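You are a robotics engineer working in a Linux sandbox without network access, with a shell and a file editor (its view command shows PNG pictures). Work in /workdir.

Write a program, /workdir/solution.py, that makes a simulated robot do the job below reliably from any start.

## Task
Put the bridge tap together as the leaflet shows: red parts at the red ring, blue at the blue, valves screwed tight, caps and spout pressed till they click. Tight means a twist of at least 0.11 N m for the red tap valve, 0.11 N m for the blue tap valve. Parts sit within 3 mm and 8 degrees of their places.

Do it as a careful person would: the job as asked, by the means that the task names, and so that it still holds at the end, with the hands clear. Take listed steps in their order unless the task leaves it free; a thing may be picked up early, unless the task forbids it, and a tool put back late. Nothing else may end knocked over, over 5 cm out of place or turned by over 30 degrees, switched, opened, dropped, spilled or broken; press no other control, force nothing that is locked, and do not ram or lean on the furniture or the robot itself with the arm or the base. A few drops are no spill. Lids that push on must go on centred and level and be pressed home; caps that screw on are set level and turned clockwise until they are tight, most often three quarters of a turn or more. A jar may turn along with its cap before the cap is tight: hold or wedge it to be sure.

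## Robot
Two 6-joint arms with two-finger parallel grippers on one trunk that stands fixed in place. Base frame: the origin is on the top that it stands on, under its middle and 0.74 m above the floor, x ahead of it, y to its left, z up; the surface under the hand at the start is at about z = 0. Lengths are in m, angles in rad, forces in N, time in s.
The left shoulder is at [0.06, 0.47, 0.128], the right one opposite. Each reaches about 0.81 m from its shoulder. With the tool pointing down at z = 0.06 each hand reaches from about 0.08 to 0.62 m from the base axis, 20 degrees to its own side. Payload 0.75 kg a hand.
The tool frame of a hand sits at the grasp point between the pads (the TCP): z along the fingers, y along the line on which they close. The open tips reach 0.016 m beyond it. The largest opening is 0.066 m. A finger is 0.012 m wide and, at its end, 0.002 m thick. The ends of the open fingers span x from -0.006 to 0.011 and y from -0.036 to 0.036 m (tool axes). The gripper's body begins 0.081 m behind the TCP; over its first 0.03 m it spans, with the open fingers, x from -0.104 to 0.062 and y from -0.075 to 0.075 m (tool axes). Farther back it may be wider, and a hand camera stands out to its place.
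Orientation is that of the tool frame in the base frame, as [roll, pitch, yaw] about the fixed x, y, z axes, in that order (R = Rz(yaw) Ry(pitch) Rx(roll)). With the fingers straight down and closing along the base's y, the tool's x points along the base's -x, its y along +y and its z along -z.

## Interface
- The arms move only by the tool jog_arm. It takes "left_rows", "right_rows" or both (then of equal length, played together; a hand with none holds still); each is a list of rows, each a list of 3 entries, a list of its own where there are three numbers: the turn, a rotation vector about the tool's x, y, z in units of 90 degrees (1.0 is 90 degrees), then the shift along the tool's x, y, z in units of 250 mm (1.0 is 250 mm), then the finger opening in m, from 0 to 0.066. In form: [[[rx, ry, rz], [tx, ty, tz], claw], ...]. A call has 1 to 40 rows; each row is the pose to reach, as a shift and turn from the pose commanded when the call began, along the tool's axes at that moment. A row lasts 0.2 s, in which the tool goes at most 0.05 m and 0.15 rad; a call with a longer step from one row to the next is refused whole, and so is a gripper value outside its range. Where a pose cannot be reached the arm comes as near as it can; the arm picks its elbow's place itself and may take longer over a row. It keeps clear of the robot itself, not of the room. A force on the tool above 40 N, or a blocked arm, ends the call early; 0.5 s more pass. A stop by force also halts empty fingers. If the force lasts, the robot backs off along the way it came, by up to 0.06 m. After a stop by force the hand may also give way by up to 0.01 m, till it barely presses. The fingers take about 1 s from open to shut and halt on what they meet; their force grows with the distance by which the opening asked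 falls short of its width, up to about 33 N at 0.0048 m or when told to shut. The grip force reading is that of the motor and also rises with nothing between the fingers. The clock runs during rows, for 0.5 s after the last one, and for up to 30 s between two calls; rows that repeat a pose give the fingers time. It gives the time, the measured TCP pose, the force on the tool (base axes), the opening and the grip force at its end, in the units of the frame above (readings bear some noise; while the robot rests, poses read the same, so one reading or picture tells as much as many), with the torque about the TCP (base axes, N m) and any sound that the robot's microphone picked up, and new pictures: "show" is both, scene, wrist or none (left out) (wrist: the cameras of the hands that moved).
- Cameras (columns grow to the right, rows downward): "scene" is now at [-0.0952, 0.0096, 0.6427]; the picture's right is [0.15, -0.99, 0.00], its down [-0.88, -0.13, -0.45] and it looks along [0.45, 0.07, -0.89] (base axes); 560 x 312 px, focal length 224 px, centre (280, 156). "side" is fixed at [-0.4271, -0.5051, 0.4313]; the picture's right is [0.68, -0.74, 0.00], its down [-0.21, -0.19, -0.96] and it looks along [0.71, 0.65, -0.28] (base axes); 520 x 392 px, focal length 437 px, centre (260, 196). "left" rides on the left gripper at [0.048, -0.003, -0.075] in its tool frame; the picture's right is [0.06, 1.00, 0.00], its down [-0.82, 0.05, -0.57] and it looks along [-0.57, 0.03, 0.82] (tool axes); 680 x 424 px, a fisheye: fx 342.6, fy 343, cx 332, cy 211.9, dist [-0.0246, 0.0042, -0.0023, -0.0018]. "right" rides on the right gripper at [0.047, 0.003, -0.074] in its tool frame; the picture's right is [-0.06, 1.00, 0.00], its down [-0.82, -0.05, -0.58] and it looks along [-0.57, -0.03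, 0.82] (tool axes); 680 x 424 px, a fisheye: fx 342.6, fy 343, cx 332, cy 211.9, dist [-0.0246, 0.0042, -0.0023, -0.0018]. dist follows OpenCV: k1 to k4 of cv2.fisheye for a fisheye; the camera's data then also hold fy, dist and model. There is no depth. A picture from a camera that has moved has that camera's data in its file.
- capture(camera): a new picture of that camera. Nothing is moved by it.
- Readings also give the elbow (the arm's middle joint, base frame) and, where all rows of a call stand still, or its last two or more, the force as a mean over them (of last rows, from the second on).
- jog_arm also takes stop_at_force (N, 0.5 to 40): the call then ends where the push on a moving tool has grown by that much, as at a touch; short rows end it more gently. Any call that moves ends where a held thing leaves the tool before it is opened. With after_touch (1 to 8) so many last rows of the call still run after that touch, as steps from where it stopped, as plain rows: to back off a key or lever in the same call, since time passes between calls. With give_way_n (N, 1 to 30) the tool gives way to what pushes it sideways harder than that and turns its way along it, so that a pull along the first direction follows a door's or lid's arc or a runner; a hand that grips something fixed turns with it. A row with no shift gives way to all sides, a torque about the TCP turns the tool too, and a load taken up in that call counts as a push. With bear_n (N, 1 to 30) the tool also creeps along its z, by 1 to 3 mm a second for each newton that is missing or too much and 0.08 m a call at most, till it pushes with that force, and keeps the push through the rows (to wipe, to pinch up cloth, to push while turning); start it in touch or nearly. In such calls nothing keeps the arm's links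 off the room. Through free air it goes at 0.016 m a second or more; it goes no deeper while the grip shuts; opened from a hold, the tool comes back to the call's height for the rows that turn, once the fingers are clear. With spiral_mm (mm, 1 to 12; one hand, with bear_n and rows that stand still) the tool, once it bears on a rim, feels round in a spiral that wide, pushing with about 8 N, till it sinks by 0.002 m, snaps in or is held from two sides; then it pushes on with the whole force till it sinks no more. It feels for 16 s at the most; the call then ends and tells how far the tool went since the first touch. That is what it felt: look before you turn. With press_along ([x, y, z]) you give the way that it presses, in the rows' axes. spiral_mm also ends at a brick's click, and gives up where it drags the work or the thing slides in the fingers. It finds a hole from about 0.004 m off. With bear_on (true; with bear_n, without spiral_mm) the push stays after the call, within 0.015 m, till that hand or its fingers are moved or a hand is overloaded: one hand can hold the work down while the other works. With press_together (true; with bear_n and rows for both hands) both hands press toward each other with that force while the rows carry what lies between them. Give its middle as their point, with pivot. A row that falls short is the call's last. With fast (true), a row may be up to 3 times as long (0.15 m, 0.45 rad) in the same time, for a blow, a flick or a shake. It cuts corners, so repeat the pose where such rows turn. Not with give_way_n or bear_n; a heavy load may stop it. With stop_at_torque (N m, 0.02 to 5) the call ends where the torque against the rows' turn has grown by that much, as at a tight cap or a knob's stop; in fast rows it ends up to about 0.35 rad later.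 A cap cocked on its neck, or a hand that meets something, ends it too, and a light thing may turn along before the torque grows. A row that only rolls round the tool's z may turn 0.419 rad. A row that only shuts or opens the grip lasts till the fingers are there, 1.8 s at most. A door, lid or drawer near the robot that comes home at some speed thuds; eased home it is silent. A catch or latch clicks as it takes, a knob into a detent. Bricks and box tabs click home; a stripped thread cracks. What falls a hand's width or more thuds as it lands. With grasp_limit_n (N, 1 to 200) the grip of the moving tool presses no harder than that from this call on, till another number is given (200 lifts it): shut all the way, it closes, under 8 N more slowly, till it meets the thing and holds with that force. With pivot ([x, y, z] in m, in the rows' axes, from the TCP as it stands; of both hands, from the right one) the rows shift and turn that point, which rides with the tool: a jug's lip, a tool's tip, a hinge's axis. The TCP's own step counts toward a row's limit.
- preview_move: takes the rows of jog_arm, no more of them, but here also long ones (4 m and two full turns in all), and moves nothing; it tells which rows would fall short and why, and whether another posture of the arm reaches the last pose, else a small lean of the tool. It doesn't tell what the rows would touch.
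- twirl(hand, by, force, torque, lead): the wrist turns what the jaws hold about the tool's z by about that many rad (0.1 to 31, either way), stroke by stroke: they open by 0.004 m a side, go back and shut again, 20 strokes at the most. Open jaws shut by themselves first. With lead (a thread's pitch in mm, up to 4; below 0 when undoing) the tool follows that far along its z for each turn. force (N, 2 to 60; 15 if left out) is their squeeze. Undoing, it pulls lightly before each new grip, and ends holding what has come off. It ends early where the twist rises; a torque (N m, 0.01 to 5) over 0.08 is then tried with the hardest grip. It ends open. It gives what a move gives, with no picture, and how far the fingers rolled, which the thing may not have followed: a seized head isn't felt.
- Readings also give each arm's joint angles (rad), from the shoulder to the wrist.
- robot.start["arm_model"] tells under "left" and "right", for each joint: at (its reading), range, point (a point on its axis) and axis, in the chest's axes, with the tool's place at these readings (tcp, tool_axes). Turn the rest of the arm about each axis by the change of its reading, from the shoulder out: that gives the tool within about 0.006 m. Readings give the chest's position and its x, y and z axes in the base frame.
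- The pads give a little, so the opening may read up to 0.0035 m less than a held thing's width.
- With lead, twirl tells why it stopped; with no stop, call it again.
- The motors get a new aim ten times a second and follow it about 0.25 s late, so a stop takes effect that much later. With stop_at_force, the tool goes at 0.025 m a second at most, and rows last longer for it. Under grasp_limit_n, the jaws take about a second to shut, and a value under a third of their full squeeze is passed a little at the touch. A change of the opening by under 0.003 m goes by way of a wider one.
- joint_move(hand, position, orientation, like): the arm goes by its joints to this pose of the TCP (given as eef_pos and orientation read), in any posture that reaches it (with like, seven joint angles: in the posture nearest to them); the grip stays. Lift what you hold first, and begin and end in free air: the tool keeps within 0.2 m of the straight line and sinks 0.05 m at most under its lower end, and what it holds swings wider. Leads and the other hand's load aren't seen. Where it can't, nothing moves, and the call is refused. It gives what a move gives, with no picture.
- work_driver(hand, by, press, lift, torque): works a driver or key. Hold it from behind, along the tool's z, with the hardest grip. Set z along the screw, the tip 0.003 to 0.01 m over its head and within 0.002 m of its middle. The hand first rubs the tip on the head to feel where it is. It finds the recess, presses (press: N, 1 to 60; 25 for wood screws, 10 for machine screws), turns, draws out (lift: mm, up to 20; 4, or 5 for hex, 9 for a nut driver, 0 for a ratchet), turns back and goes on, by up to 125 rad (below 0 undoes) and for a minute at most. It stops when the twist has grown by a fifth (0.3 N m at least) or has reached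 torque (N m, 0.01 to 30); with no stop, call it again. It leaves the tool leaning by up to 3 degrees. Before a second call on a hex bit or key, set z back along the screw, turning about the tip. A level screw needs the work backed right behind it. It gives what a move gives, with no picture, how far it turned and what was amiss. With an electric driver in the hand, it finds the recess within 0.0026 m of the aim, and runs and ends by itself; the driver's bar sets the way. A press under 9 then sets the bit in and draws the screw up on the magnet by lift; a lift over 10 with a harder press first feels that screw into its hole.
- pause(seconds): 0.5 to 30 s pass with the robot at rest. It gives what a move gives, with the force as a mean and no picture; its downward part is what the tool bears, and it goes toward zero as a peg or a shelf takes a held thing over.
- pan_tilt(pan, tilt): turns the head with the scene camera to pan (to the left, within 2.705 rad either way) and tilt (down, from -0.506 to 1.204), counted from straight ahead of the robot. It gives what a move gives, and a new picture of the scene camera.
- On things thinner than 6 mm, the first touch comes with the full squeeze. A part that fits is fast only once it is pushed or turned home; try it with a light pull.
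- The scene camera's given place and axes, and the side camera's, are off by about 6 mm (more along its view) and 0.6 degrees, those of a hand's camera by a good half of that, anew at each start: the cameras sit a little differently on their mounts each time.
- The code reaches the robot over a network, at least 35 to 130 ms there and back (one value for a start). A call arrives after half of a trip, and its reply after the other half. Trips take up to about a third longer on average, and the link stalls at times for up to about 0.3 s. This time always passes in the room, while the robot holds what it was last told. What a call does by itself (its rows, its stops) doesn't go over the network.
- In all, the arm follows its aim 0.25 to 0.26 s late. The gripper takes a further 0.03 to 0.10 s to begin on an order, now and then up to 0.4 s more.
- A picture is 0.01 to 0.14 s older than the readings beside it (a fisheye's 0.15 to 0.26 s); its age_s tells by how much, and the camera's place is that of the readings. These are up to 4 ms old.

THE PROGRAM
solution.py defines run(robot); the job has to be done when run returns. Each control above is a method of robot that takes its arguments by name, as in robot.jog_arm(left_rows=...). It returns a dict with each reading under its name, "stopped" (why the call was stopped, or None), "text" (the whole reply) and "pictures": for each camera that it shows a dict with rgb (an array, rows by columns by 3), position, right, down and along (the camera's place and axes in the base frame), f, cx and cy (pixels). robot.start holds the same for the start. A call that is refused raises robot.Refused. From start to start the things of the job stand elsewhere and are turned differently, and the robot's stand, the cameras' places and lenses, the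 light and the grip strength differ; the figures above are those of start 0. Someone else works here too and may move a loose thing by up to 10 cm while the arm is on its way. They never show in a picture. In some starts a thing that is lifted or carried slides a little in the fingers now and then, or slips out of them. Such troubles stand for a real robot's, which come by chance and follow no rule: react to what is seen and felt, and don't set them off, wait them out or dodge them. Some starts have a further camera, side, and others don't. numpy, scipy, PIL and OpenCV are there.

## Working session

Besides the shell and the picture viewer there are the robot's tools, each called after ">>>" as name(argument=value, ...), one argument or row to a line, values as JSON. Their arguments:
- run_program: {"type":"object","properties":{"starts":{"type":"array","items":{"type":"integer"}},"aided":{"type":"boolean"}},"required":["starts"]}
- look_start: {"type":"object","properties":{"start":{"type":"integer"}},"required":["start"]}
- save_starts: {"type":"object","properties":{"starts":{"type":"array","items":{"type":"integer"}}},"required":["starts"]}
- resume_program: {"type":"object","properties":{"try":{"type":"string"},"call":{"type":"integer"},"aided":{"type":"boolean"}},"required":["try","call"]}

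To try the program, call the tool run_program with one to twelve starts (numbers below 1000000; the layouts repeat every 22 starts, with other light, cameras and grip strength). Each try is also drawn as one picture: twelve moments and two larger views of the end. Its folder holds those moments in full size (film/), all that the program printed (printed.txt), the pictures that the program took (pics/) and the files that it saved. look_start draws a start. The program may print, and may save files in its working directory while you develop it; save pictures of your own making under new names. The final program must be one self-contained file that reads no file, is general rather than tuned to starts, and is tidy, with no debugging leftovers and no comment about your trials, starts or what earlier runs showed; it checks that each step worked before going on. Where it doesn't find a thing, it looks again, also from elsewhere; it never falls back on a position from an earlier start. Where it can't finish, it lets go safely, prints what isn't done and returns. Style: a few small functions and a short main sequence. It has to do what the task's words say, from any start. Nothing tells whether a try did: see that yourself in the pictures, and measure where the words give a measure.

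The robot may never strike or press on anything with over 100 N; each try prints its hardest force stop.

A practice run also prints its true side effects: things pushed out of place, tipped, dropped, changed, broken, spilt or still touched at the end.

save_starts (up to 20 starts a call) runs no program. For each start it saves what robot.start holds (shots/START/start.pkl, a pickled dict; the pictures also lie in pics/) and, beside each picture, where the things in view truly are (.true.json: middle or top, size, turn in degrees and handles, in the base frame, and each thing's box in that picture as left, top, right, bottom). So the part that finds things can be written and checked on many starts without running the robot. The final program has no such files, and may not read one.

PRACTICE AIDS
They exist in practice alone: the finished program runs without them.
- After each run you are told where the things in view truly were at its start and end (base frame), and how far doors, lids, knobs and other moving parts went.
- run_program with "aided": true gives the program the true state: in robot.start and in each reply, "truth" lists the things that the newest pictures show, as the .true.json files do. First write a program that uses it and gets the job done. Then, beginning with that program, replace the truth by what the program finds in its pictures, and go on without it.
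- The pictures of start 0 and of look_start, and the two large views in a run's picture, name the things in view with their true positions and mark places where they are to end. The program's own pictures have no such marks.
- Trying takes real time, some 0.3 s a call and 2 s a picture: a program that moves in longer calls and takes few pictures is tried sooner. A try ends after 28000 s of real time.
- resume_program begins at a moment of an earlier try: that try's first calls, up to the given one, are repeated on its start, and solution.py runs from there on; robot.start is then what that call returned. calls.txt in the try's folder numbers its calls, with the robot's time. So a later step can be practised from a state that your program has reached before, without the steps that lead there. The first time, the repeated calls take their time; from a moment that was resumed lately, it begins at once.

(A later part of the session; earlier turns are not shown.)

View /workdir/runs/021_start49/film.png

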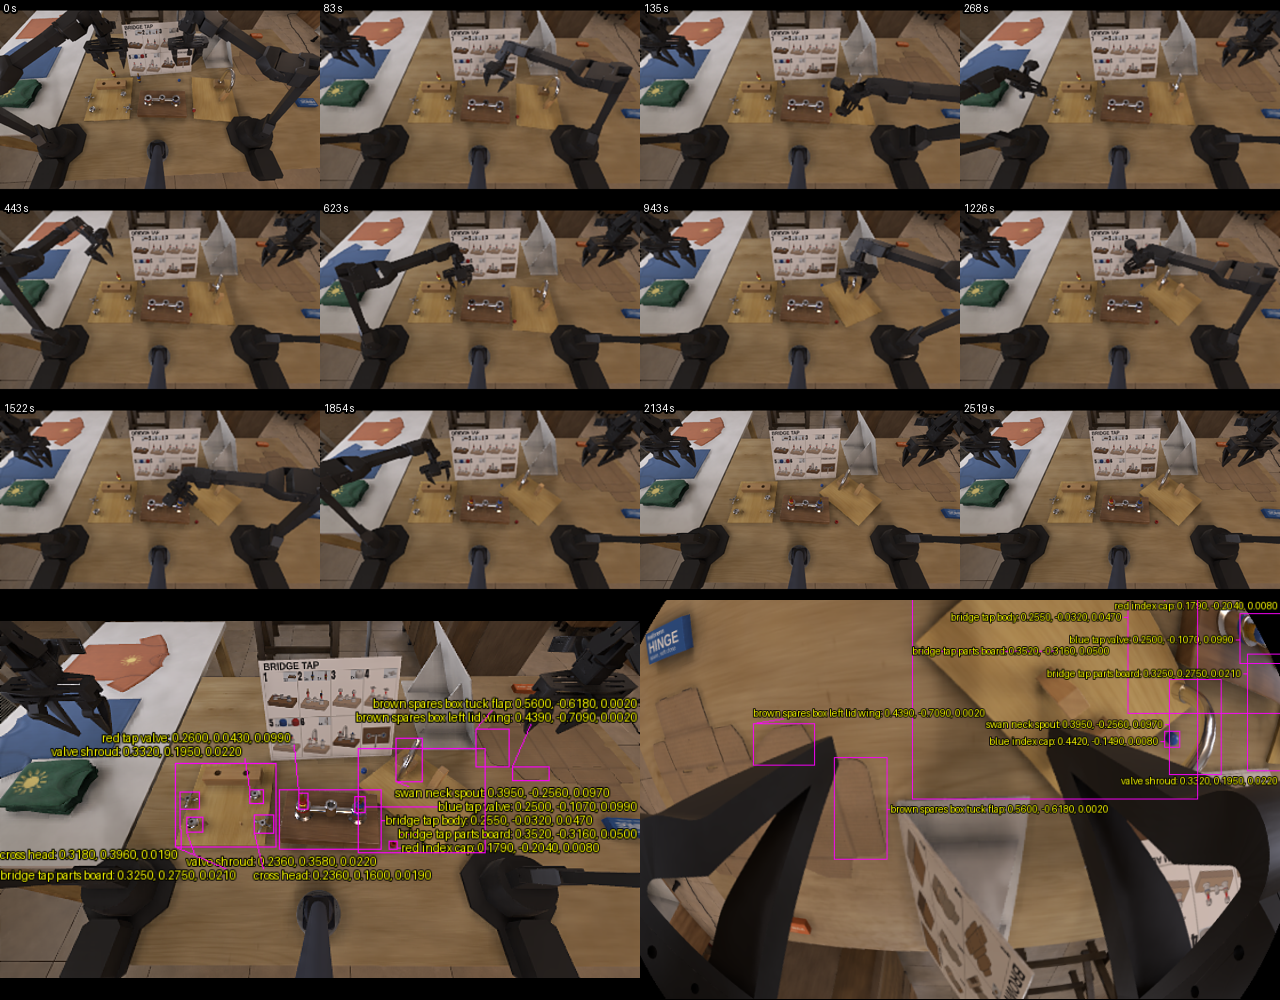

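```bash
cd /workdir; ls; wc -l src/* dev/rec2.py tools/*; cat src/10_geometry.py src/20_shapes.py src/22_models.py
```

```text
__pycache__
dev
old
pics
runs
shots
solution.py
src
start0
tools
v
    96 src/10_geometry.py
    75 src/20_shapes.py
   104 src/22_models.py
   166 src/30_view.py
   109 src/35_search.py
   165 src/40_arm.py
   137 src/50_bench.py
   120 src/60_survey.py
   251 src/70_work.py
    83 dev/rec2.py
    21 tools/a1.py
    18 tools/a10.py
    15 tools/a2.py
    16 tools/a3.py
    29 tools/a4.py
    34 tools/a5.py
    16 tools/a6.py
    39 tools/a7.py
    39 tools/a8.py
    23 tools/a9.py
    10 tools/ak.py
    13 tools/b1.py
    17 tools/b2.py
    26 tools/b3.py
     2 tools/build.sh
     7 tools/c1.py
    13 tools/c2.py
     9 tools/c3.py
     7 tools/c4.py
     8 tools/c5.py
    28 tools/c6.py
    23 tools/cam.py
    23 tools/d1.py
    28 tools/d2.py
     9 tools/d3.py
     4 tools/f1.py
    11 tools/f2.py
    19 tools/f3.py
    23 tools/f4.py
    30 tools/f5.py
    17 tools/f6.py
    40 tools/f7.py
     9 tools/f8.py
    71 tools/fit.py
     5 tools/fits.py
    38 tools/g1.py
    20 tools/j.py
    26 tools/kin.py
    26 tools/lay.py
    40 tools/lib.py
    13 tools/mont.py
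    11 tools/o.sh
     8 tools/peck.py
     3 tools/pics.py
     8 tools/truth.py
  2201 total
import dataclasses
import functools
import itertools

import cv2
import numpy as np
from scipy import ndimage
from scipy.spatial import KDTree
from scipy.spatial.transform import Rotation

MM = 1e-3
DEG = np.pi / 180
UP = np.array([0.0, 0.0, 1.0])


class Trouble(Exception):
    """A step did not work out."""


# ---------------------------------------------------------------- poses (4 x 4 matrices)

def frame(place=(0, 0, 0), turn=(0, 0, 0)):
    """The pose with this origin and rotation vector; takes stacks as well."""
    place, turn = np.broadcast_arrays(np.asarray(place, float), np.asarray(turn, float))
    pose = np.zeros(place.shape[:-1] + (4, 4))
    pose[..., :3, :3] = Rotation.from_rotvec(turn.reshape(-1, 3).copy()).as_matrix().reshape(place.shape + (3,))
    pose[..., :3, 3], pose[..., 3, 3] = place, 1
    return pose


def about(axis, angle):
    return frame(turn=np.multiply.outer(angle, np.eye(3)["xyz".index(axis)]))


def inverse(pose):
    return np.linalg.inv(pose)


def origin(pose):
    return pose[..., :3, 3]


def apply(pose, points):
    """Any points through one pose, or a list of points through each of a stack of poses."""
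    return np.asarray(points) @ pose[..., :3, :3].swapaxes(-1, -2) + (origin(pose) if pose.ndim == 2 else pose[..., None, :3, 3])


def nudged(pose, change, pivot=None):
    """The pose shifted by change[:3] and turned by change[3:], in its own axes or the pivot's."""
    step = frame(change[..., :3], change[..., 3:])
    return pose @ step if pivot is None else pivot @ step @ inverse(pivot) @ pose


def difference(pose, other):
    """The change that nudges other onto pose."""
    step = inverse(other) @ pose
    return np.concatenate([origin(step), Rotation.from_matrix(step[..., :3, :3]).as_rotvec()], -1)


def raised(pose, height):
    return frame(np.multiply.outer(height, UP)) @ pose


def length(vectors):
    return np.linalg.norm(vectors, axis=-1)


def unit(vectors):
    return vectors / (length(vectors)[..., None] + 1e-12)


def bearing(vector):
    return np.arctan2(vector[..., 1], vector[..., 0])


def lean(pose):
    """The angle between a pose's z axis and the vertical."""
    return np.arccos(np.clip(pose[..., 2, 2], -1, 1))


def wrapped(angle, period=2 * np.pi):
    return (angle + period / 2) % period - period / 2


def circle(count):
    return np.arange(count) * 2 * np.pi / count


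def products(*stacks):
    """Every chain of one pose from each stack."""
    return functools.reduce(lambda a, b: (a.reshape(-1, 1, 4, 4) @ b).reshape(-1, 4, 4), stacks)


def pointing(place, heading, tilt=0.0):
    """The tool at a place, fingers down and then raised by tilt toward the heading; one pose for each combination."""
    return products(frame(place), about("z", heading), about("y", np.pi - np.asarray(tilt)))


# ---------------------------------------------------------------- shapes of the things (mm)

class Tube:
    """A surface through a run of rings, each given by its pose and radius; weight is how much its contour counts, seen end on."""

    def __init__(self, poses, radii, weight=1.0):
        self.poses, self.radii, self.weight = poses, radii, weight
        spokes = about("z", np.linspace(0, 2 * np.pi, 41))[:, :3, 0]
        self.grid = origin(poses)[:, None] + radii[:, None, None] * np.einsum("kij,nj->kni", poses[:, :3, :3], spokes)
        self.normals = np.cross(self.grid[1:, 1:] - self.grid[:-1, :-1], self.grid[1:, :-1] - self.grid[:-1, 1:])
        course = unit(np.diff(self.grid[:, 0], axis=0))
        self.sharp = (course[1:] * course[:-1]).sum(1) < 0.75

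    def moved(self, pose):
        return Tube(pose @ self.poses, self.radii, self.weight)

    def outline(self, eye):
        """The mesh's edges that are silhouettes or creases from there."""
        grid = self.grid
        front = ((eye - grid[1:, 1:]) * self.normals).sum(-1) > 0
        along = front != np.roll(front, 1, axis=1)
        around = (front[1:] != front[:-1]) | (front[1:] & self.sharp[:, None])
        return np.concatenate([np.stack([grid[:-1, :-1], grid[1:, :-1]], 2)[along],
                               np.stack([grid[1:-1, :-1], grid[1:-1, 1:]], 2)[around]])


class Shape:
    """Tubes, and boxes given by two corners."""

    def __init__(self, tubes, boxes=()):
        self.tubes, self.boxes = tubes, boxes
        self.discs = np.concatenate([tube.poses for tube in tubes])
        self.radii = np.concatenate([tube.radii for tube in tubes])
        rims = [MM * polyline([(a, b, z), (x, b, z), (x, y, z), (a, y, z), (a, b, z)], 15) for (a, b, _), (x, y, z) in boxes]
        self.edges = np.reshape([edge for rim in rims for edge in zip(rim, rim[1:])], (-1, 2, 3))
        self.cloud = np.concatenate([tube.grid[:, :-1:3].reshape(-1, 3) for tube in tubes]
                                    + [MM * lattice(low, high, 5) for low, high in boxes if high[2] > low[2]] + rims)
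        self.middle, self.size = (self.cloud.max(0) + self.cloud.min(0)) / 2, np.ptp(self.cloud, axis=0).max()

    def outline(self, eye):
        """Evenly spread points on the contours that show from there, and their directions."""
        pieces = [tube.outline(eye) for tube in self.tubes] + [self.edges]
        weights = [tube.weight ** abs(unit(apply(inverse(tube.poses[0]), eye))[2]) for tube in self.tubes] + [0.5]
        weights = np.repeat(weights, [len(piece) for piece in pieces])
        first, last = np.concatenate(pieces).transpose(1, 0, 2)
        run = np.r_[0, np.cumsum(weights * length(unit(last - eye) - unit(first - eye)))]
        count = int(np.clip(run[-1] / 0.008, 80, 450))
        share, index = np.modf(np.interp((np.arange(count) + 0.5) * run[-1] / count, run, np.arange(len(run))))
        course = (last - first)[index.astype(int)]
        points = first[index.astype(int)] + share[:, None] * course
        rays, axes, gaps = unit(eye - points), self.discs[:, :3, 2], origin(self.discs) - points[:, None]
        reach = (gaps * axes).sum(-1) / (rays @ axes.T + 1e-9)
        hidden = ((reach > MM) & (length(rays[:, None] * reach[..., None] - gaps) < self.radii - 0.2 * MM)).any(1)
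        return points[~hidden], unit(course[~hidden])


def polyline(corners, step):
    """Points along the corners, at most a step apart."""
    corners = np.asarray(corners, float)
    legs = [np.linspace(a, b, int(length(b - a) / step) + 1, endpoint=False) for a, b in zip(corners, corners[1:])]
    return np.concatenate(legs + [corners[-1:]])


def lattice(low, high, step):
    """Points that fill a box, at most a step apart."""
    ticks = [np.linspace(a, b, int(np.ceil((b - a) / step)) + 1) for a, b in zip(low, high)]
    return np.array(list(itertools.product(*ticks)))


def lathe(profile, pose=np.eye(4), weight=1.0):
    """A turned piece from its (radius, height) pairs."""
    radii, heights = polyline(profile, 4).T * MM
    return Tube(pose @ frame(np.outer(heights, UP)), radii, weight)


POSTS = {"blue": frame([0.075, 0, 0.0862]), "red": frame([-0.075, 0, 0.0862])}
SOCKET = frame([0, 0, 0.0942])
BODY = Shape([lathe([(27.3, -43), (27.3, -40.7), (20, -36)], post, 0.6) for post in POSTS.values()]
             + [lathe([(19, -36), (19, -10)], post, 0) for post in POSTS.values()]
             + [lathe([(20.1, -10), (20.1, 0), (10.3, 0), (10.3, -1)], post) for post in POSTS.values()]
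             + [lathe([(16, -2), (16, 0), (9.35, 0), (9.35, -1)], SOCKET), lathe([(16, -40), (16, -2)], SOCKET, 0),
                lathe([(10, -60), (10, 60)], frame([0, 0, 0.063], [0, np.pi / 2, 0]), 0)],
             [((-135, -80, 0), (135, 80, 38.8))])
RING = Shape([lathe([(20, -20), (20, -8)])])
BOARD = Shape([lathe([(11, 41), (10.5, 41), (10.5, 40)], frame([x, 0.085, 0])) for x in (-0.045, 0.045)]
              + [lathe([(3, 9), (3, 24), (0, 24)], frame([x, -0.085, 0])) for x in (-0.05, 0.05)],
              [((-125, -150, 9), (125, 150, 9)), ((-90, 60, 9), (90, 110, 41))])
VALVE = Shape([lathe([(0, 0), (6.5, 0), (8.3, 2), (8.4, 12)]), lathe([(8.4, 12), (8.4, 19), (9.8, 20), (9.8, 28)]),
               lathe([(9.8, 28), (12, 28), (12, 40), (11, 40)], weight=0),
               lathe([(11, 40), (10.7, 40), (10.7, 48), (9.8, 50), (8, 51), (3.9, 51)]),
               lathe([(4, 51), (4, 80), (3.6, 81.3), (2.8, 82), (0, 82)])])
SHROUD = Shape([lathe([(13.7, 1), (13.7, 0), (19, 0), (18.5, 17), (16.5, 22), (12, 25), (8, 26)]),
                lathe([(8, 26), (4.7, 26), (4.7, 25)], weight=5), lathe([(4.7, 26), (0, 26)]), lathe([(0, 0), (13.7, 0)])])
HEAD = Shape([lathe([(4.4, 1), (4.4, 0), (10, 0), (11.2, 3), (10.5, 16), (8.8, 20), (4.4, 20), (4.4, 19)]),
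              lathe([(0, 0), (4.4, 0)]), lathe([(4.4, 20), (0, 20)])]
             + [lathe([(3.2, 11), (3, 18), (4.9, 25), (4.6, 27), (3, 29), (0, 29)],
                      about("z", turn) @ frame([0, 0, 0.0125], [0, np.pi / 2, 0])) for turn in circle(4) + np.pi / 4])
CAP = Shape([lathe([(4.2, 1), (4.2, 0), (9.6, 0), (9.6, 10.5), (8.4, 13.3), (5, 15), (0, 15.5)]), lathe([(0, 0), (4.2, 0)])])
ARCH = frame([0, -0.055, 0.112]) @ about("x", np.linspace(0, np.pi, 40)) @ frame([0, 0.055, 0])
SPOUT = Shape([lathe([(0, 0), (8, 0), (9, 1), (9, 29), (14, 29), (14, 38), (9, 44)], weight=2), lathe([(9, 44), (9, 112)]),
               Tube(ARCH, np.full(len(ARCH), 0.009)), lathe([(9, 0), (9, 7), (10.5, 7), (10.5, 26), (0, 26)], ARCH[-1])])
STAND = Shape([lathe([(10, 29), (9.5, 29), (9.5, 28)])],
              [((-165, -245, -5), (85, 55, -5)), ((-20, -20, -5), (20, 20, 29)), ((-12, -122, -5), (12, -98, 86))])
SPOUT_ON_STAND = Shape(SPOUT.tubes, STAND.boxes)

FINGER_EDGES = MM * np.array([[(14.3, 15.3, -15.7), (7.3, 1.2, 18.1)], [(7.3, 0.1, 16.0), (-1.3, 0.1, 15.9)],
                              [(-2.0, 0.1, 15.7), (-24.1, 6.2, -45.1)], [(6.8, 3.8, -26.1), (8.5, 7.0, -40.9)],
                              [(9.7, 6.6, -43.6), (15.5, 7.1, -49.6)], [(15.5, 7.9, -55.8), (3.5, 7.6, -55.9)]])
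FINGER_COVER = MM * polyline([(-2, 0, 17), (7, 0, 19), (15, 15, -15), (19, 25, -28), (22, 45, -36), (22, 150, -36),
                              (-100, 150, -90), (-42, 10, -90), (-24, 6, -45), (-2, 0, 17)], 8)


class Fingers:
    """The edges of the open fingers, in the tool's frame."""

    def __init__(self, opening):
        self.opening = opening

    def outline(self, eye):
        counts = (14, 6, 20, 5, 5, 6)
        points = np.concatenate([np.linspace(*edge, 2 * n + 1)[1::2] for edge, n in zip(FINGER_EDGES, counts)])
        course = np.repeat(unit(FINGER_EDGES[:, 1] - FINGER_EDGES[:, 0]), counts, axis=0)
        return [np.concatenate([half, half * (1, -1, 1)]) for half in (points + (0, self.opening / 2, 0), course)]


HAND_BOXES = [((-15, -75, -98), (15, 75, -72)), ((20, -10, -88), (62, 10, -72)), ((-112, -22, -135), (-65, 22, -92)),
              ((-65, -12, -128), (-20, 12, -85)), ((-35, -30, -230), (20, 30, -110))]


def hand_cloud(opening):
    """Points all over a hand, in the tool's frame."""
    back = np.r_[0:24:4, 24:90:9]
    low, high, thick = (np.interp(back, (0, 32, 66, 88), run) for run in ((-2, -14, -26, -20), (7, 15, 26, 20), (2, 15, 27, 35)))
    corners = itertools.product((low, (low + high) / 2, high), (back / 10, thick))
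    finger = MM * np.concatenate([np.c_[x, y, 16 - back] for x, y in corners]) + (0, opening / 2, 0)
    return np.concatenate([finger, finger * (1, -1, 1)] + [MM * lattice(*box, 24) for box in HAND_BOXES])


class Kind:
    """A kind of part: how it may lie, how it is held and how it goes on. Measures are given in mm and degrees.

    It is held at one of the heights in holds, where it has that width. Its foot goes to the height seat; higher by entry
    it meets what it goes on, and higher by lift it is well clear.
    """

    def __init__(self, name, shape, tips, width, holds, seat, entry, lift, turns=24, sides=24, coloured=False, clicks=False):
        self.name, self.shape, self.coloured, self.clicks = name, shape, coloured, clicks
        self.width, self.opening, self.entry, self.lift = MM * np.array([width, width + 16, entry, lift])
        self.tips = DEG * np.array(tips)
        self.seats = frame(MM * seat * UP) @ about("z", circle(turns) + np.pi / 4 * (turns == 4))
        tilts = np.arange(0, 141, 10) * DEG
        grasps = pointing(MM * np.outer(holds, UP), circle(sides), tilts)
        self.tilts = np.resize(tilts, len(grasps))
        self.grasps = grasps @ frame(np.outer(np.sin(self.tilts), 0.004 * UP) - (0.0025, 0, 0.012))


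VALVES = Kind("valve", VALVE, tips=(0, 90), width=24, holds=[37], seat=-22, entry=22, lift=42, coloured=True)
SHROUDS = Kind("shroud", SHROUD, tips=(0, 25, 90, 180), width=38, holds=[12], seat=0, entry=30, lift=68)
HEADS = Kind("cross head", HEAD, tips=(0, 28, 180), width=29, holds=[12], seat=26, entry=28, lift=42, turns=4, sides=4)
CAPS = Kind("cap", CAP, tips=(0, 90, 137, 180), width=19, holds=[8.5], seat=46, entry=8, lift=23, coloured=True, clicks=True)
SPOUTS = Kind("spout", SPOUT, tips=(-90, 90), width=19, holds=[70, 85, 100], seat=-25, entry=25, lift=42, turns=1, clicks=True)
KINDS = (VALVES, SHROUDS, HEADS, CAPS, SPOUTS)


@dataclasses.dataclass(eq=False)
class Part:
    kind: Kind
    colour: str
    pose: np.ndarray

    @property
    def middle(self):
        return apply(self.pose, self.kind.shape.middle)

    @property
    def cloud(self):
        return apply(self.pose, self.kind.shape.cloud)
```

```bash
cd /workdir; cat src/30_view.py src/35_search.py
```

```text
# ---------------------------------------------------------------- pictures

def camera_pose(picture):
    axes = np.transpose([picture["right"], picture["down"], picture["along"]])
    return frame(picture["position"], Rotation.from_matrix(axes).as_rotvec())


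def sample(image, pixels, method=cv2.INTER_LINEAR):
    pixels = np.asarray(pixels, np.float32)
    values = cv2.remap(image, pixels.reshape(-1, pixels.shape[-2], 2), None, method)
    return values.reshape(pixels.shape[:-1] + image.shape[2:])


class View:
    """A picture, the pose of its camera, its edges and the part of it that nothing hides."""

    def __init__(self, picture, pose):
        self.lens, self.pose, self.blurred = picture, pose, {}
        self.focus = np.array([picture["f"], picture.get("fy", picture["f"])])
        self.centre = np.array([picture["cx"], picture["cy"]])
        rgb = np.asarray(picture["rgb"], np.float32)
        self.rgb = rgb / max(np.percentile(rgb.mean(2), 70), 1)
        light = np.log(cv2.GaussianBlur(self.rgb, (0, 0), 0.7).mean(2) + 0.5)
        colour = np.log(cv2.GaussianBlur(self.rgb, (0, 0), 1.2) + 0.25)
        self.features = np.dstack([1.5 * light, 4 * (colour[..., 0] - colour[..., 1]), 3 * (colour[..., 1] - colour[..., 2])])
        self.slopes = [cv2.Sobel(self.features, -1, *order, scale=1 / 8) for order in ((1, 0), (0, 1))]
        self.free = np.pad(np.ones(np.array(light.shape) - 6, np.float32), 3)
        self.grid = np.dstack(np.indices(light.shape)[::-1])
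        if "dist" in picture:
            self.free *= length(self.grid - self.centre) < picture["f"]

    def widening(self, angle):
        return np.polyval(np.r_[self.lens["dist"][::-1], 1], np.minimum(angle, 1.3) ** 2)

    def pixels(self, points):
        local = apply(inverse(self.pose), points)
        angle = np.arctan2(length(local[..., :2]), local[..., 2])
        radius = angle * self.widening(angle) if "dist" in self.lens else np.tan(np.minimum(angle, 1.5))
        return self.centre + self.focus * unit(local[..., :2]) * radius[..., None]

    def places(self, pixels, height):
        """Where the pixels' rays meet a level plane."""
        offsets = (np.asarray(pixels) - self.centre) / self.focus
        angle = np.arctan(length(offsets))[..., None]
        for _ in range(6 * ("dist" in self.lens)):
            angle = length(offsets)[..., None] / self.widening(angle)
        rays = np.concatenate([unit(offsets) * np.sin(angle), np.cos(angle)], -1) @ self.pose[:3, :3].T
        return origin(self.pose) + rays * (height - self.pose[2, 3]) / np.minimum(rays[..., 2:], -0.01)

    def painted(self, shape, pose):
        """A drawing of a shape with a number for each tube, odd where it would mirror the ceiling."""
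        faces = []
        for index, tube in enumerate(shape.tubes):
            grid, normals = apply(pose, tube.grid), unit(tube.normals) @ pose[:3, :3].T
            pixels, sight = self.pixels(grid), (grid[1:, 1:] + grid[:-1, :-1]) / 2 - origin(self.pose)
            corners = np.stack([pixels[1:, 1:], pixels[1:, :-1], pixels[:-1, :-1], pixels[:-1, 1:]], 2)
            facing = (sight * normals).sum(-1)
            numbers = 2 * index + 2 + (sight[..., 2] > 2 * facing * normals[..., 2])
            faces += zip(length(sight)[facing < 0], numbers[facing < 0].tolist(), (16 * corners[facing < 0]).astype(np.int32))
        drawing = np.zeros(self.free.shape, np.uint8)
        for _, number, corners in sorted(faces, key=lambda face: -face[0]):
            cv2.fillConvexPoly(drawing, corners, number, shift=4)
        return drawing

    def hide(self, drawing, margin=3):
        self.free[ndimage.binary_dilation(drawing, iterations=margin)] = 0
        self.blurred = {}

    def tints(self):
        """Masks of what is red, blue or grey beside the wood of the bench."""
        colour = np.log(cv2.GaussianBlur(self.rgb, (0, 0), self.focus[0] / 270) + 0.1)
        warmth = colour[..., :1] - colour[..., 1:]
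        bench = length(self.places(self.grid, 0) - (0.25, 0, 0)) < 0.55
        redness, warmth = np.moveaxis(warmth - np.median(warmth[bench & (self.free > 0)], 0), -1, 0)
        blue = warmth < -0.72
        return {"red": redness > 0.38, "blue": blue, "grey": (warmth < -0.22) & ~ndimage.binary_dilation(blue, iterations=3)}

    def edges(self, blur):
        """The edges' strength and direction, as vectors of the doubled angle."""
        if not self.blurred:
            x, y = self.slopes
            xx, xy, yy = (x * x).sum(2), (x * y).sum(2), (y * y).sum(2)
            self.blurred[0] = np.dstack([xx - yy, 2 * xy]) * (self.free / (xx + yy + 0.05 ** 2))[..., None]
        if blur not in self.blurred:
            self.blurred[blur] = cv2.GaussianBlur(self.blurred[0], (0, 0), blur)
        return self.blurred[blur]

    def agreement(self, pixels, courses, blur):
        """How well contours through these pixels, in these directions, lie on the edges."""
        x, y = np.moveaxis(courses, -1, 0)
        return (sample(self.edges(blur), pixels) * np.stack([y * y - x * x, -2 * x * y], -1)).sum(-1).mean(-1)

    def nearest_edges(self, pixels, normals, reach):
        """For each contour point, how far along its normal the best edge lies, and how clear it is."""
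        steps = np.arange(-reach, reach + 0.1, 0.25)
        probes = pixels[:, None] + normals[:, None] * steps[:, None]
        slope = length(sum(sample(self.slopes[i], probes, cv2.INTER_CUBIC) * normals[:, i, None, None] for i in (0, 1)))
        peaks = np.pad((slope[:, 1:-1] > slope[:, :-2]) & (slope[:, 1:-1] >= slope[:, 2:]), ((0, 0), (1, 1)))
        clear = peaks * sample(self.free, probes) * slope ** 2 / (slope ** 2 + 0.04 ** 2)
        best = (clear * np.sqrt(slope) * np.exp(-(steps / reach) ** 2)).argmax(1)
        return steps[best], clear[np.arange(len(best)), best]


class Fit:
    """The pose near a guess at which a shape's contours lie on the edges of some views.

    spread is the guess's uncertainty in mm and degrees, along the guess's axes or the pivot's.
    quality is the share of the visible contour that has found an edge.
    """

    def __init__(self, views, shape, guess, spread, pivot=None):
        self.views, self.shape, self.guess, self.pivot = views, shape, guess, pivot
        self.spread = np.multiply(spread, np.repeat([MM, DEG], 3))
        self.change = np.zeros(6)
        self.search()
        for reach in (4, 3, 2, 2):
            self.refine(reach)

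    @property
    def pose(self):
        return nudged(self.guess, self.change * self.spread, self.pivot)

    def contour(self, view):
        """The contour's pixels, its directions, and the pixels' motion for each unit of change."""
        pose = self.pose
        points, course = self.shape.outline(origin(inverse(pose) @ view.pose))
        pixels = view.pixels(apply(pose, points))
        courses = unit(view.pixels(apply(pose, points + 1e-4 * course)) - pixels)
        near = nudged(self.guess, (self.change + 0.01 * np.eye(6)) * self.spread, self.pivot)
        return pixels, courses, 100 * (view.pixels(apply(near, points)) - pixels)

    def search(self, count=1000):
        """Evolves a crowd of poses on ever sharper edges."""
        random = np.random.default_rng(0)
        crowd = random.normal(size=(2 * count, 6))
        pixels, _, motion = self.contour(self.views[0])
        coarsest = np.clip(np.round(min(length(pixels.std(0)), length(motion).max()) / 5), 2, 8)
        for blur in np.minimum((8, 8, 4, 4, 4, 2, 2, 2, 1, 1), coarsest):
            score = 0
            for view in self.views:
                pixels, courses, motion = self.contour(view)
                score += view.agreement(pixels + np.tensordot(crowd - self.change, motion, 1), courses, blur)
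            best = crowd[np.argsort(-score * np.exp(-0.01 * (crowd ** 2).sum(1)))[:count // 20]]
            self.change = best[0]
            a, b, c = random.choice(best, (3, count))
            young = a + (b - c) * random.uniform(0, 0.75, (count, 1)) + random.normal(0, 0.01 * blur, (count, 6))
            crowd = np.concatenate([best, young])

    def matches(self, view, reach):
        pixels, courses, motion = self.contour(view)
        normals = courses[:, ::-1] * (1, -1)
        return (motion * normals).sum(-1).T, sample(view.free, pixels), *view.nearest_edges(pixels, normals, reach)

    def refine(self, reach):
        effect, free, gaps, clear = map(np.concatenate, zip(*(self.matches(view, reach) for view in self.views)))
        step = np.zeros(6)
        for _ in range(8):
            weights = clear / (1 + (3 * (gaps - effect @ step) / reach) ** 2)
            certainty = effect.T @ (effect * weights[:, None]) / 4 + np.eye(6)
            step = np.linalg.solve(certainty, effect.T @ (weights * gaps) / 4 - self.change)
        self.change = self.change + step
        self.doubt = np.linalg.inv(certainty) * np.outer(self.spread, self.spread)
        self.quality = weights.sum() / max(free.sum(), 0.2 * len(free))


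# ---------------------------------------------------------------- finding things in pictures

@dataclasses.dataclass(eq=False)
class Spot:
    """A patch of a picture that may be a part."""
    colour: str
    place: np.ndarray
    pixels: np.ndarray = None


def disc(view, radius):
    return cv2.getStructuringElement(cv2.MORPH_ELLIPSE, (2 * max(int(radius * view.focus[0] / view.pose[2, 3]), 1) + 1,) * 2)


def bulky(view):
    """The mask of what is neither wood nor small enough for a part."""
    foreign = ndimage.binary_closing(sum(view.tints.values()), iterations=2)
    core = cv2.morphologyEx(np.uint8(ndimage.binary_fill_holes(foreign)), cv2.MORPH_OPEN, disc(view, 0.027))
    return (cv2.dilate(core, disc(view, 0.009)) > 0) & foreign & (view.free > 0)


def spots_in(view):
    """The patches of red or blue, and the grey ones that glint."""
    spots, open_to_view = [], (view.free > 0) & ~bulky(view)
    for colour, mask in view.tints.items():
        mask = mask & open_to_view
        labels, count = ndimage.label(cv2.dilate(np.uint8(mask), disc(view, 0.003)))
        for label in range(1, count + 1):
            patch = (labels == label) & mask
            pixels = np.argwhere(patch)[:, ::-1]
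            place = view.places(pixels.mean(0), 0.02)
            size, glint = np.sqrt(len(pixels)) * length(place - origin(view.pose)) / view.focus[0], view.rgb[patch].max()
            if (size > 0.012 and glint > 1.4) if colour == "grey" else (size > 0.005 and glint > 0.4):
                spots.append(Spot(colour, place, pixels))
    return spots


def scan(view, shape, turns, places):
    """For each turn the place at which the contour lies best on the picture's edges; the best poses come first."""
    found = []
    for turn in turns:
        points, course = shape.outline(apply(inverse(turn), origin(view.pose) - places.mean(0)))
        pixels, ahead = (view.pixels(apply(turn, points + step * course)[::2] + places[:, None]) for step in (0, 1e-4))
        scores = view.agreement(pixels, unit(ahead - pixels), 2)
        found.append((scores.max(), frame(places[scores.argmax()]) @ turn))
    return [pose for _, pose in sorted(found, key=lambda entry: -entry[0])]


def find_fixture(view, shape, height):
    """The fit of a large thing that stands level, anywhere before the robot."""
    guesses = scan(view, shape, about("z", circle(60)), lattice((0.05, -0.45, height), (0.5, 0.55, height), 0.012))
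    return max((Fit([view], shape, guess, (5, 5, 5, 0.5, 0.5, 3)) for guess in guesses[:8]), key=lambda fit: fit.quality)


def attitudes(shape, tip):
    """The ways in which a shape can lie tipped so far, turned about its middle."""
    spins = circle(24)[:6] if shape is HEAD else 0
    return products(about("z", circle(int(1 + 23 * abs(np.sin(tip))))), about("y", tip), about("z", spins), frame(-shape.middle))


def likeness(fit, spots):
    """How well a fitted shape accounts for the colours about a spot, summed over the views."""
    total = 0
    for view, spot in zip(fit.views, spots):
        drawing = view.painted(fit.shape, fit.pose)
        near = (length(view.grid - spot.pixels.mean(0)) < 100) & (view.free > 0)
        numbers, looks = drawing[near], (view.features[near] - np.median(view.features[near], 0)) * (0.55, 1, 1)
        explained = sum((looks[numbers == n].sum(0) ** 2).sum() / (numbers == n).sum() for n in np.unique(numbers[numbers > 0]))
        total += explained * (drawing[tuple(spot.pixels.T[::-1])] > 0).mean() ** 2
    return total * fit.quality ** 0.5


def shows_mouth(view, spot):
    """Whether there is a dark hole in a coloured spot."""
    inside = cv2.fillConvexPoly(np.zeros(view.free.shape, np.uint8), cv2.convexHull(spot.pixels), 1)
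    light = cv2.GaussianBlur(view.rgb, (0, 0), 1).max(2) * inside
    dark = cv2.morphologyEx(light, cv2.MORPH_BLACKHAT, disc(view, 0.007)) > 0.4 * (light + 0.1)
    return (dark & ndimage.binary_erosion(inside, iterations=3)).any()


def same_spot(views, wanted):
    """The spot of each view that shows the wanted one, and its place in space; None if they don't both show it."""
    pairs = [(0.1, None, None)]
    for pair in itertools.product(*([spot for spot in spots_in(view) if spot.colour == wanted.colour] for view in views)):
        a, b = (view.places(spot.pixels.mean(0), np.arange(0, 0.16, 0.002)[:, None]) for view, spot in zip(views, pair))
        best = length(a - b).argmin()
        pairs.append((3 * length(a - b)[best] + length(a - wanted.place)[best], pair, (a + b)[best] / 2))
    return min(pairs, key=lambda entry: entry[0])[1:]


def recognise(views, spots, height):
    """The part that two views show at their spots, or None."""
    colour, mouth, large = spots[0].colour, any(map(shows_mouth, views, spots)), np.ptp(spots[0].pixels, axis=0).max() > 140
    fits = []
    for kind, tip in [(kind, tip) for kind in KINDS for tip in kind.tips if kind.coloured == (colour != "grey")]:
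        if kind is CAPS and (tip == 0 if mouth else tip > 2) or kind is SPOUTS and not large:
            continue
        shape = kind.shape
        for view, spot in zip(views, spots):
            places = view.places(spot.pixels.mean(0), height - 0.005) + shape.size * lattice((-0.5, -0.5, 0), (0.5, 0.5, 0), 0.035)
            guess = scan(view, shape, attitudes(shape, tip), places)[0]
            fit = Fit(views, shape, guess, (3, 3, 4) + (6 if tip % np.pi else 3,) * 2 + (6,), guess @ frame(shape.middle))
            fits.append((likeness(fit, spots) * (1.05 if tip == 0 else 1), kind, fit))
    _, kind, fit = max(fits, key=lambda entry: entry[0])
    if lean(fit.pose) < 10 * DEG and kind is not VALVES:
        fit = Fit(views, kind.shape, frame(origin(fit.pose), bearing(fit.pose[:, 0]) * UP), (2, 2, 2, 0.1, 0.1, 3))
    return Part(kind, colour, fit.pose) if fit.quality > 0.22 else None
```

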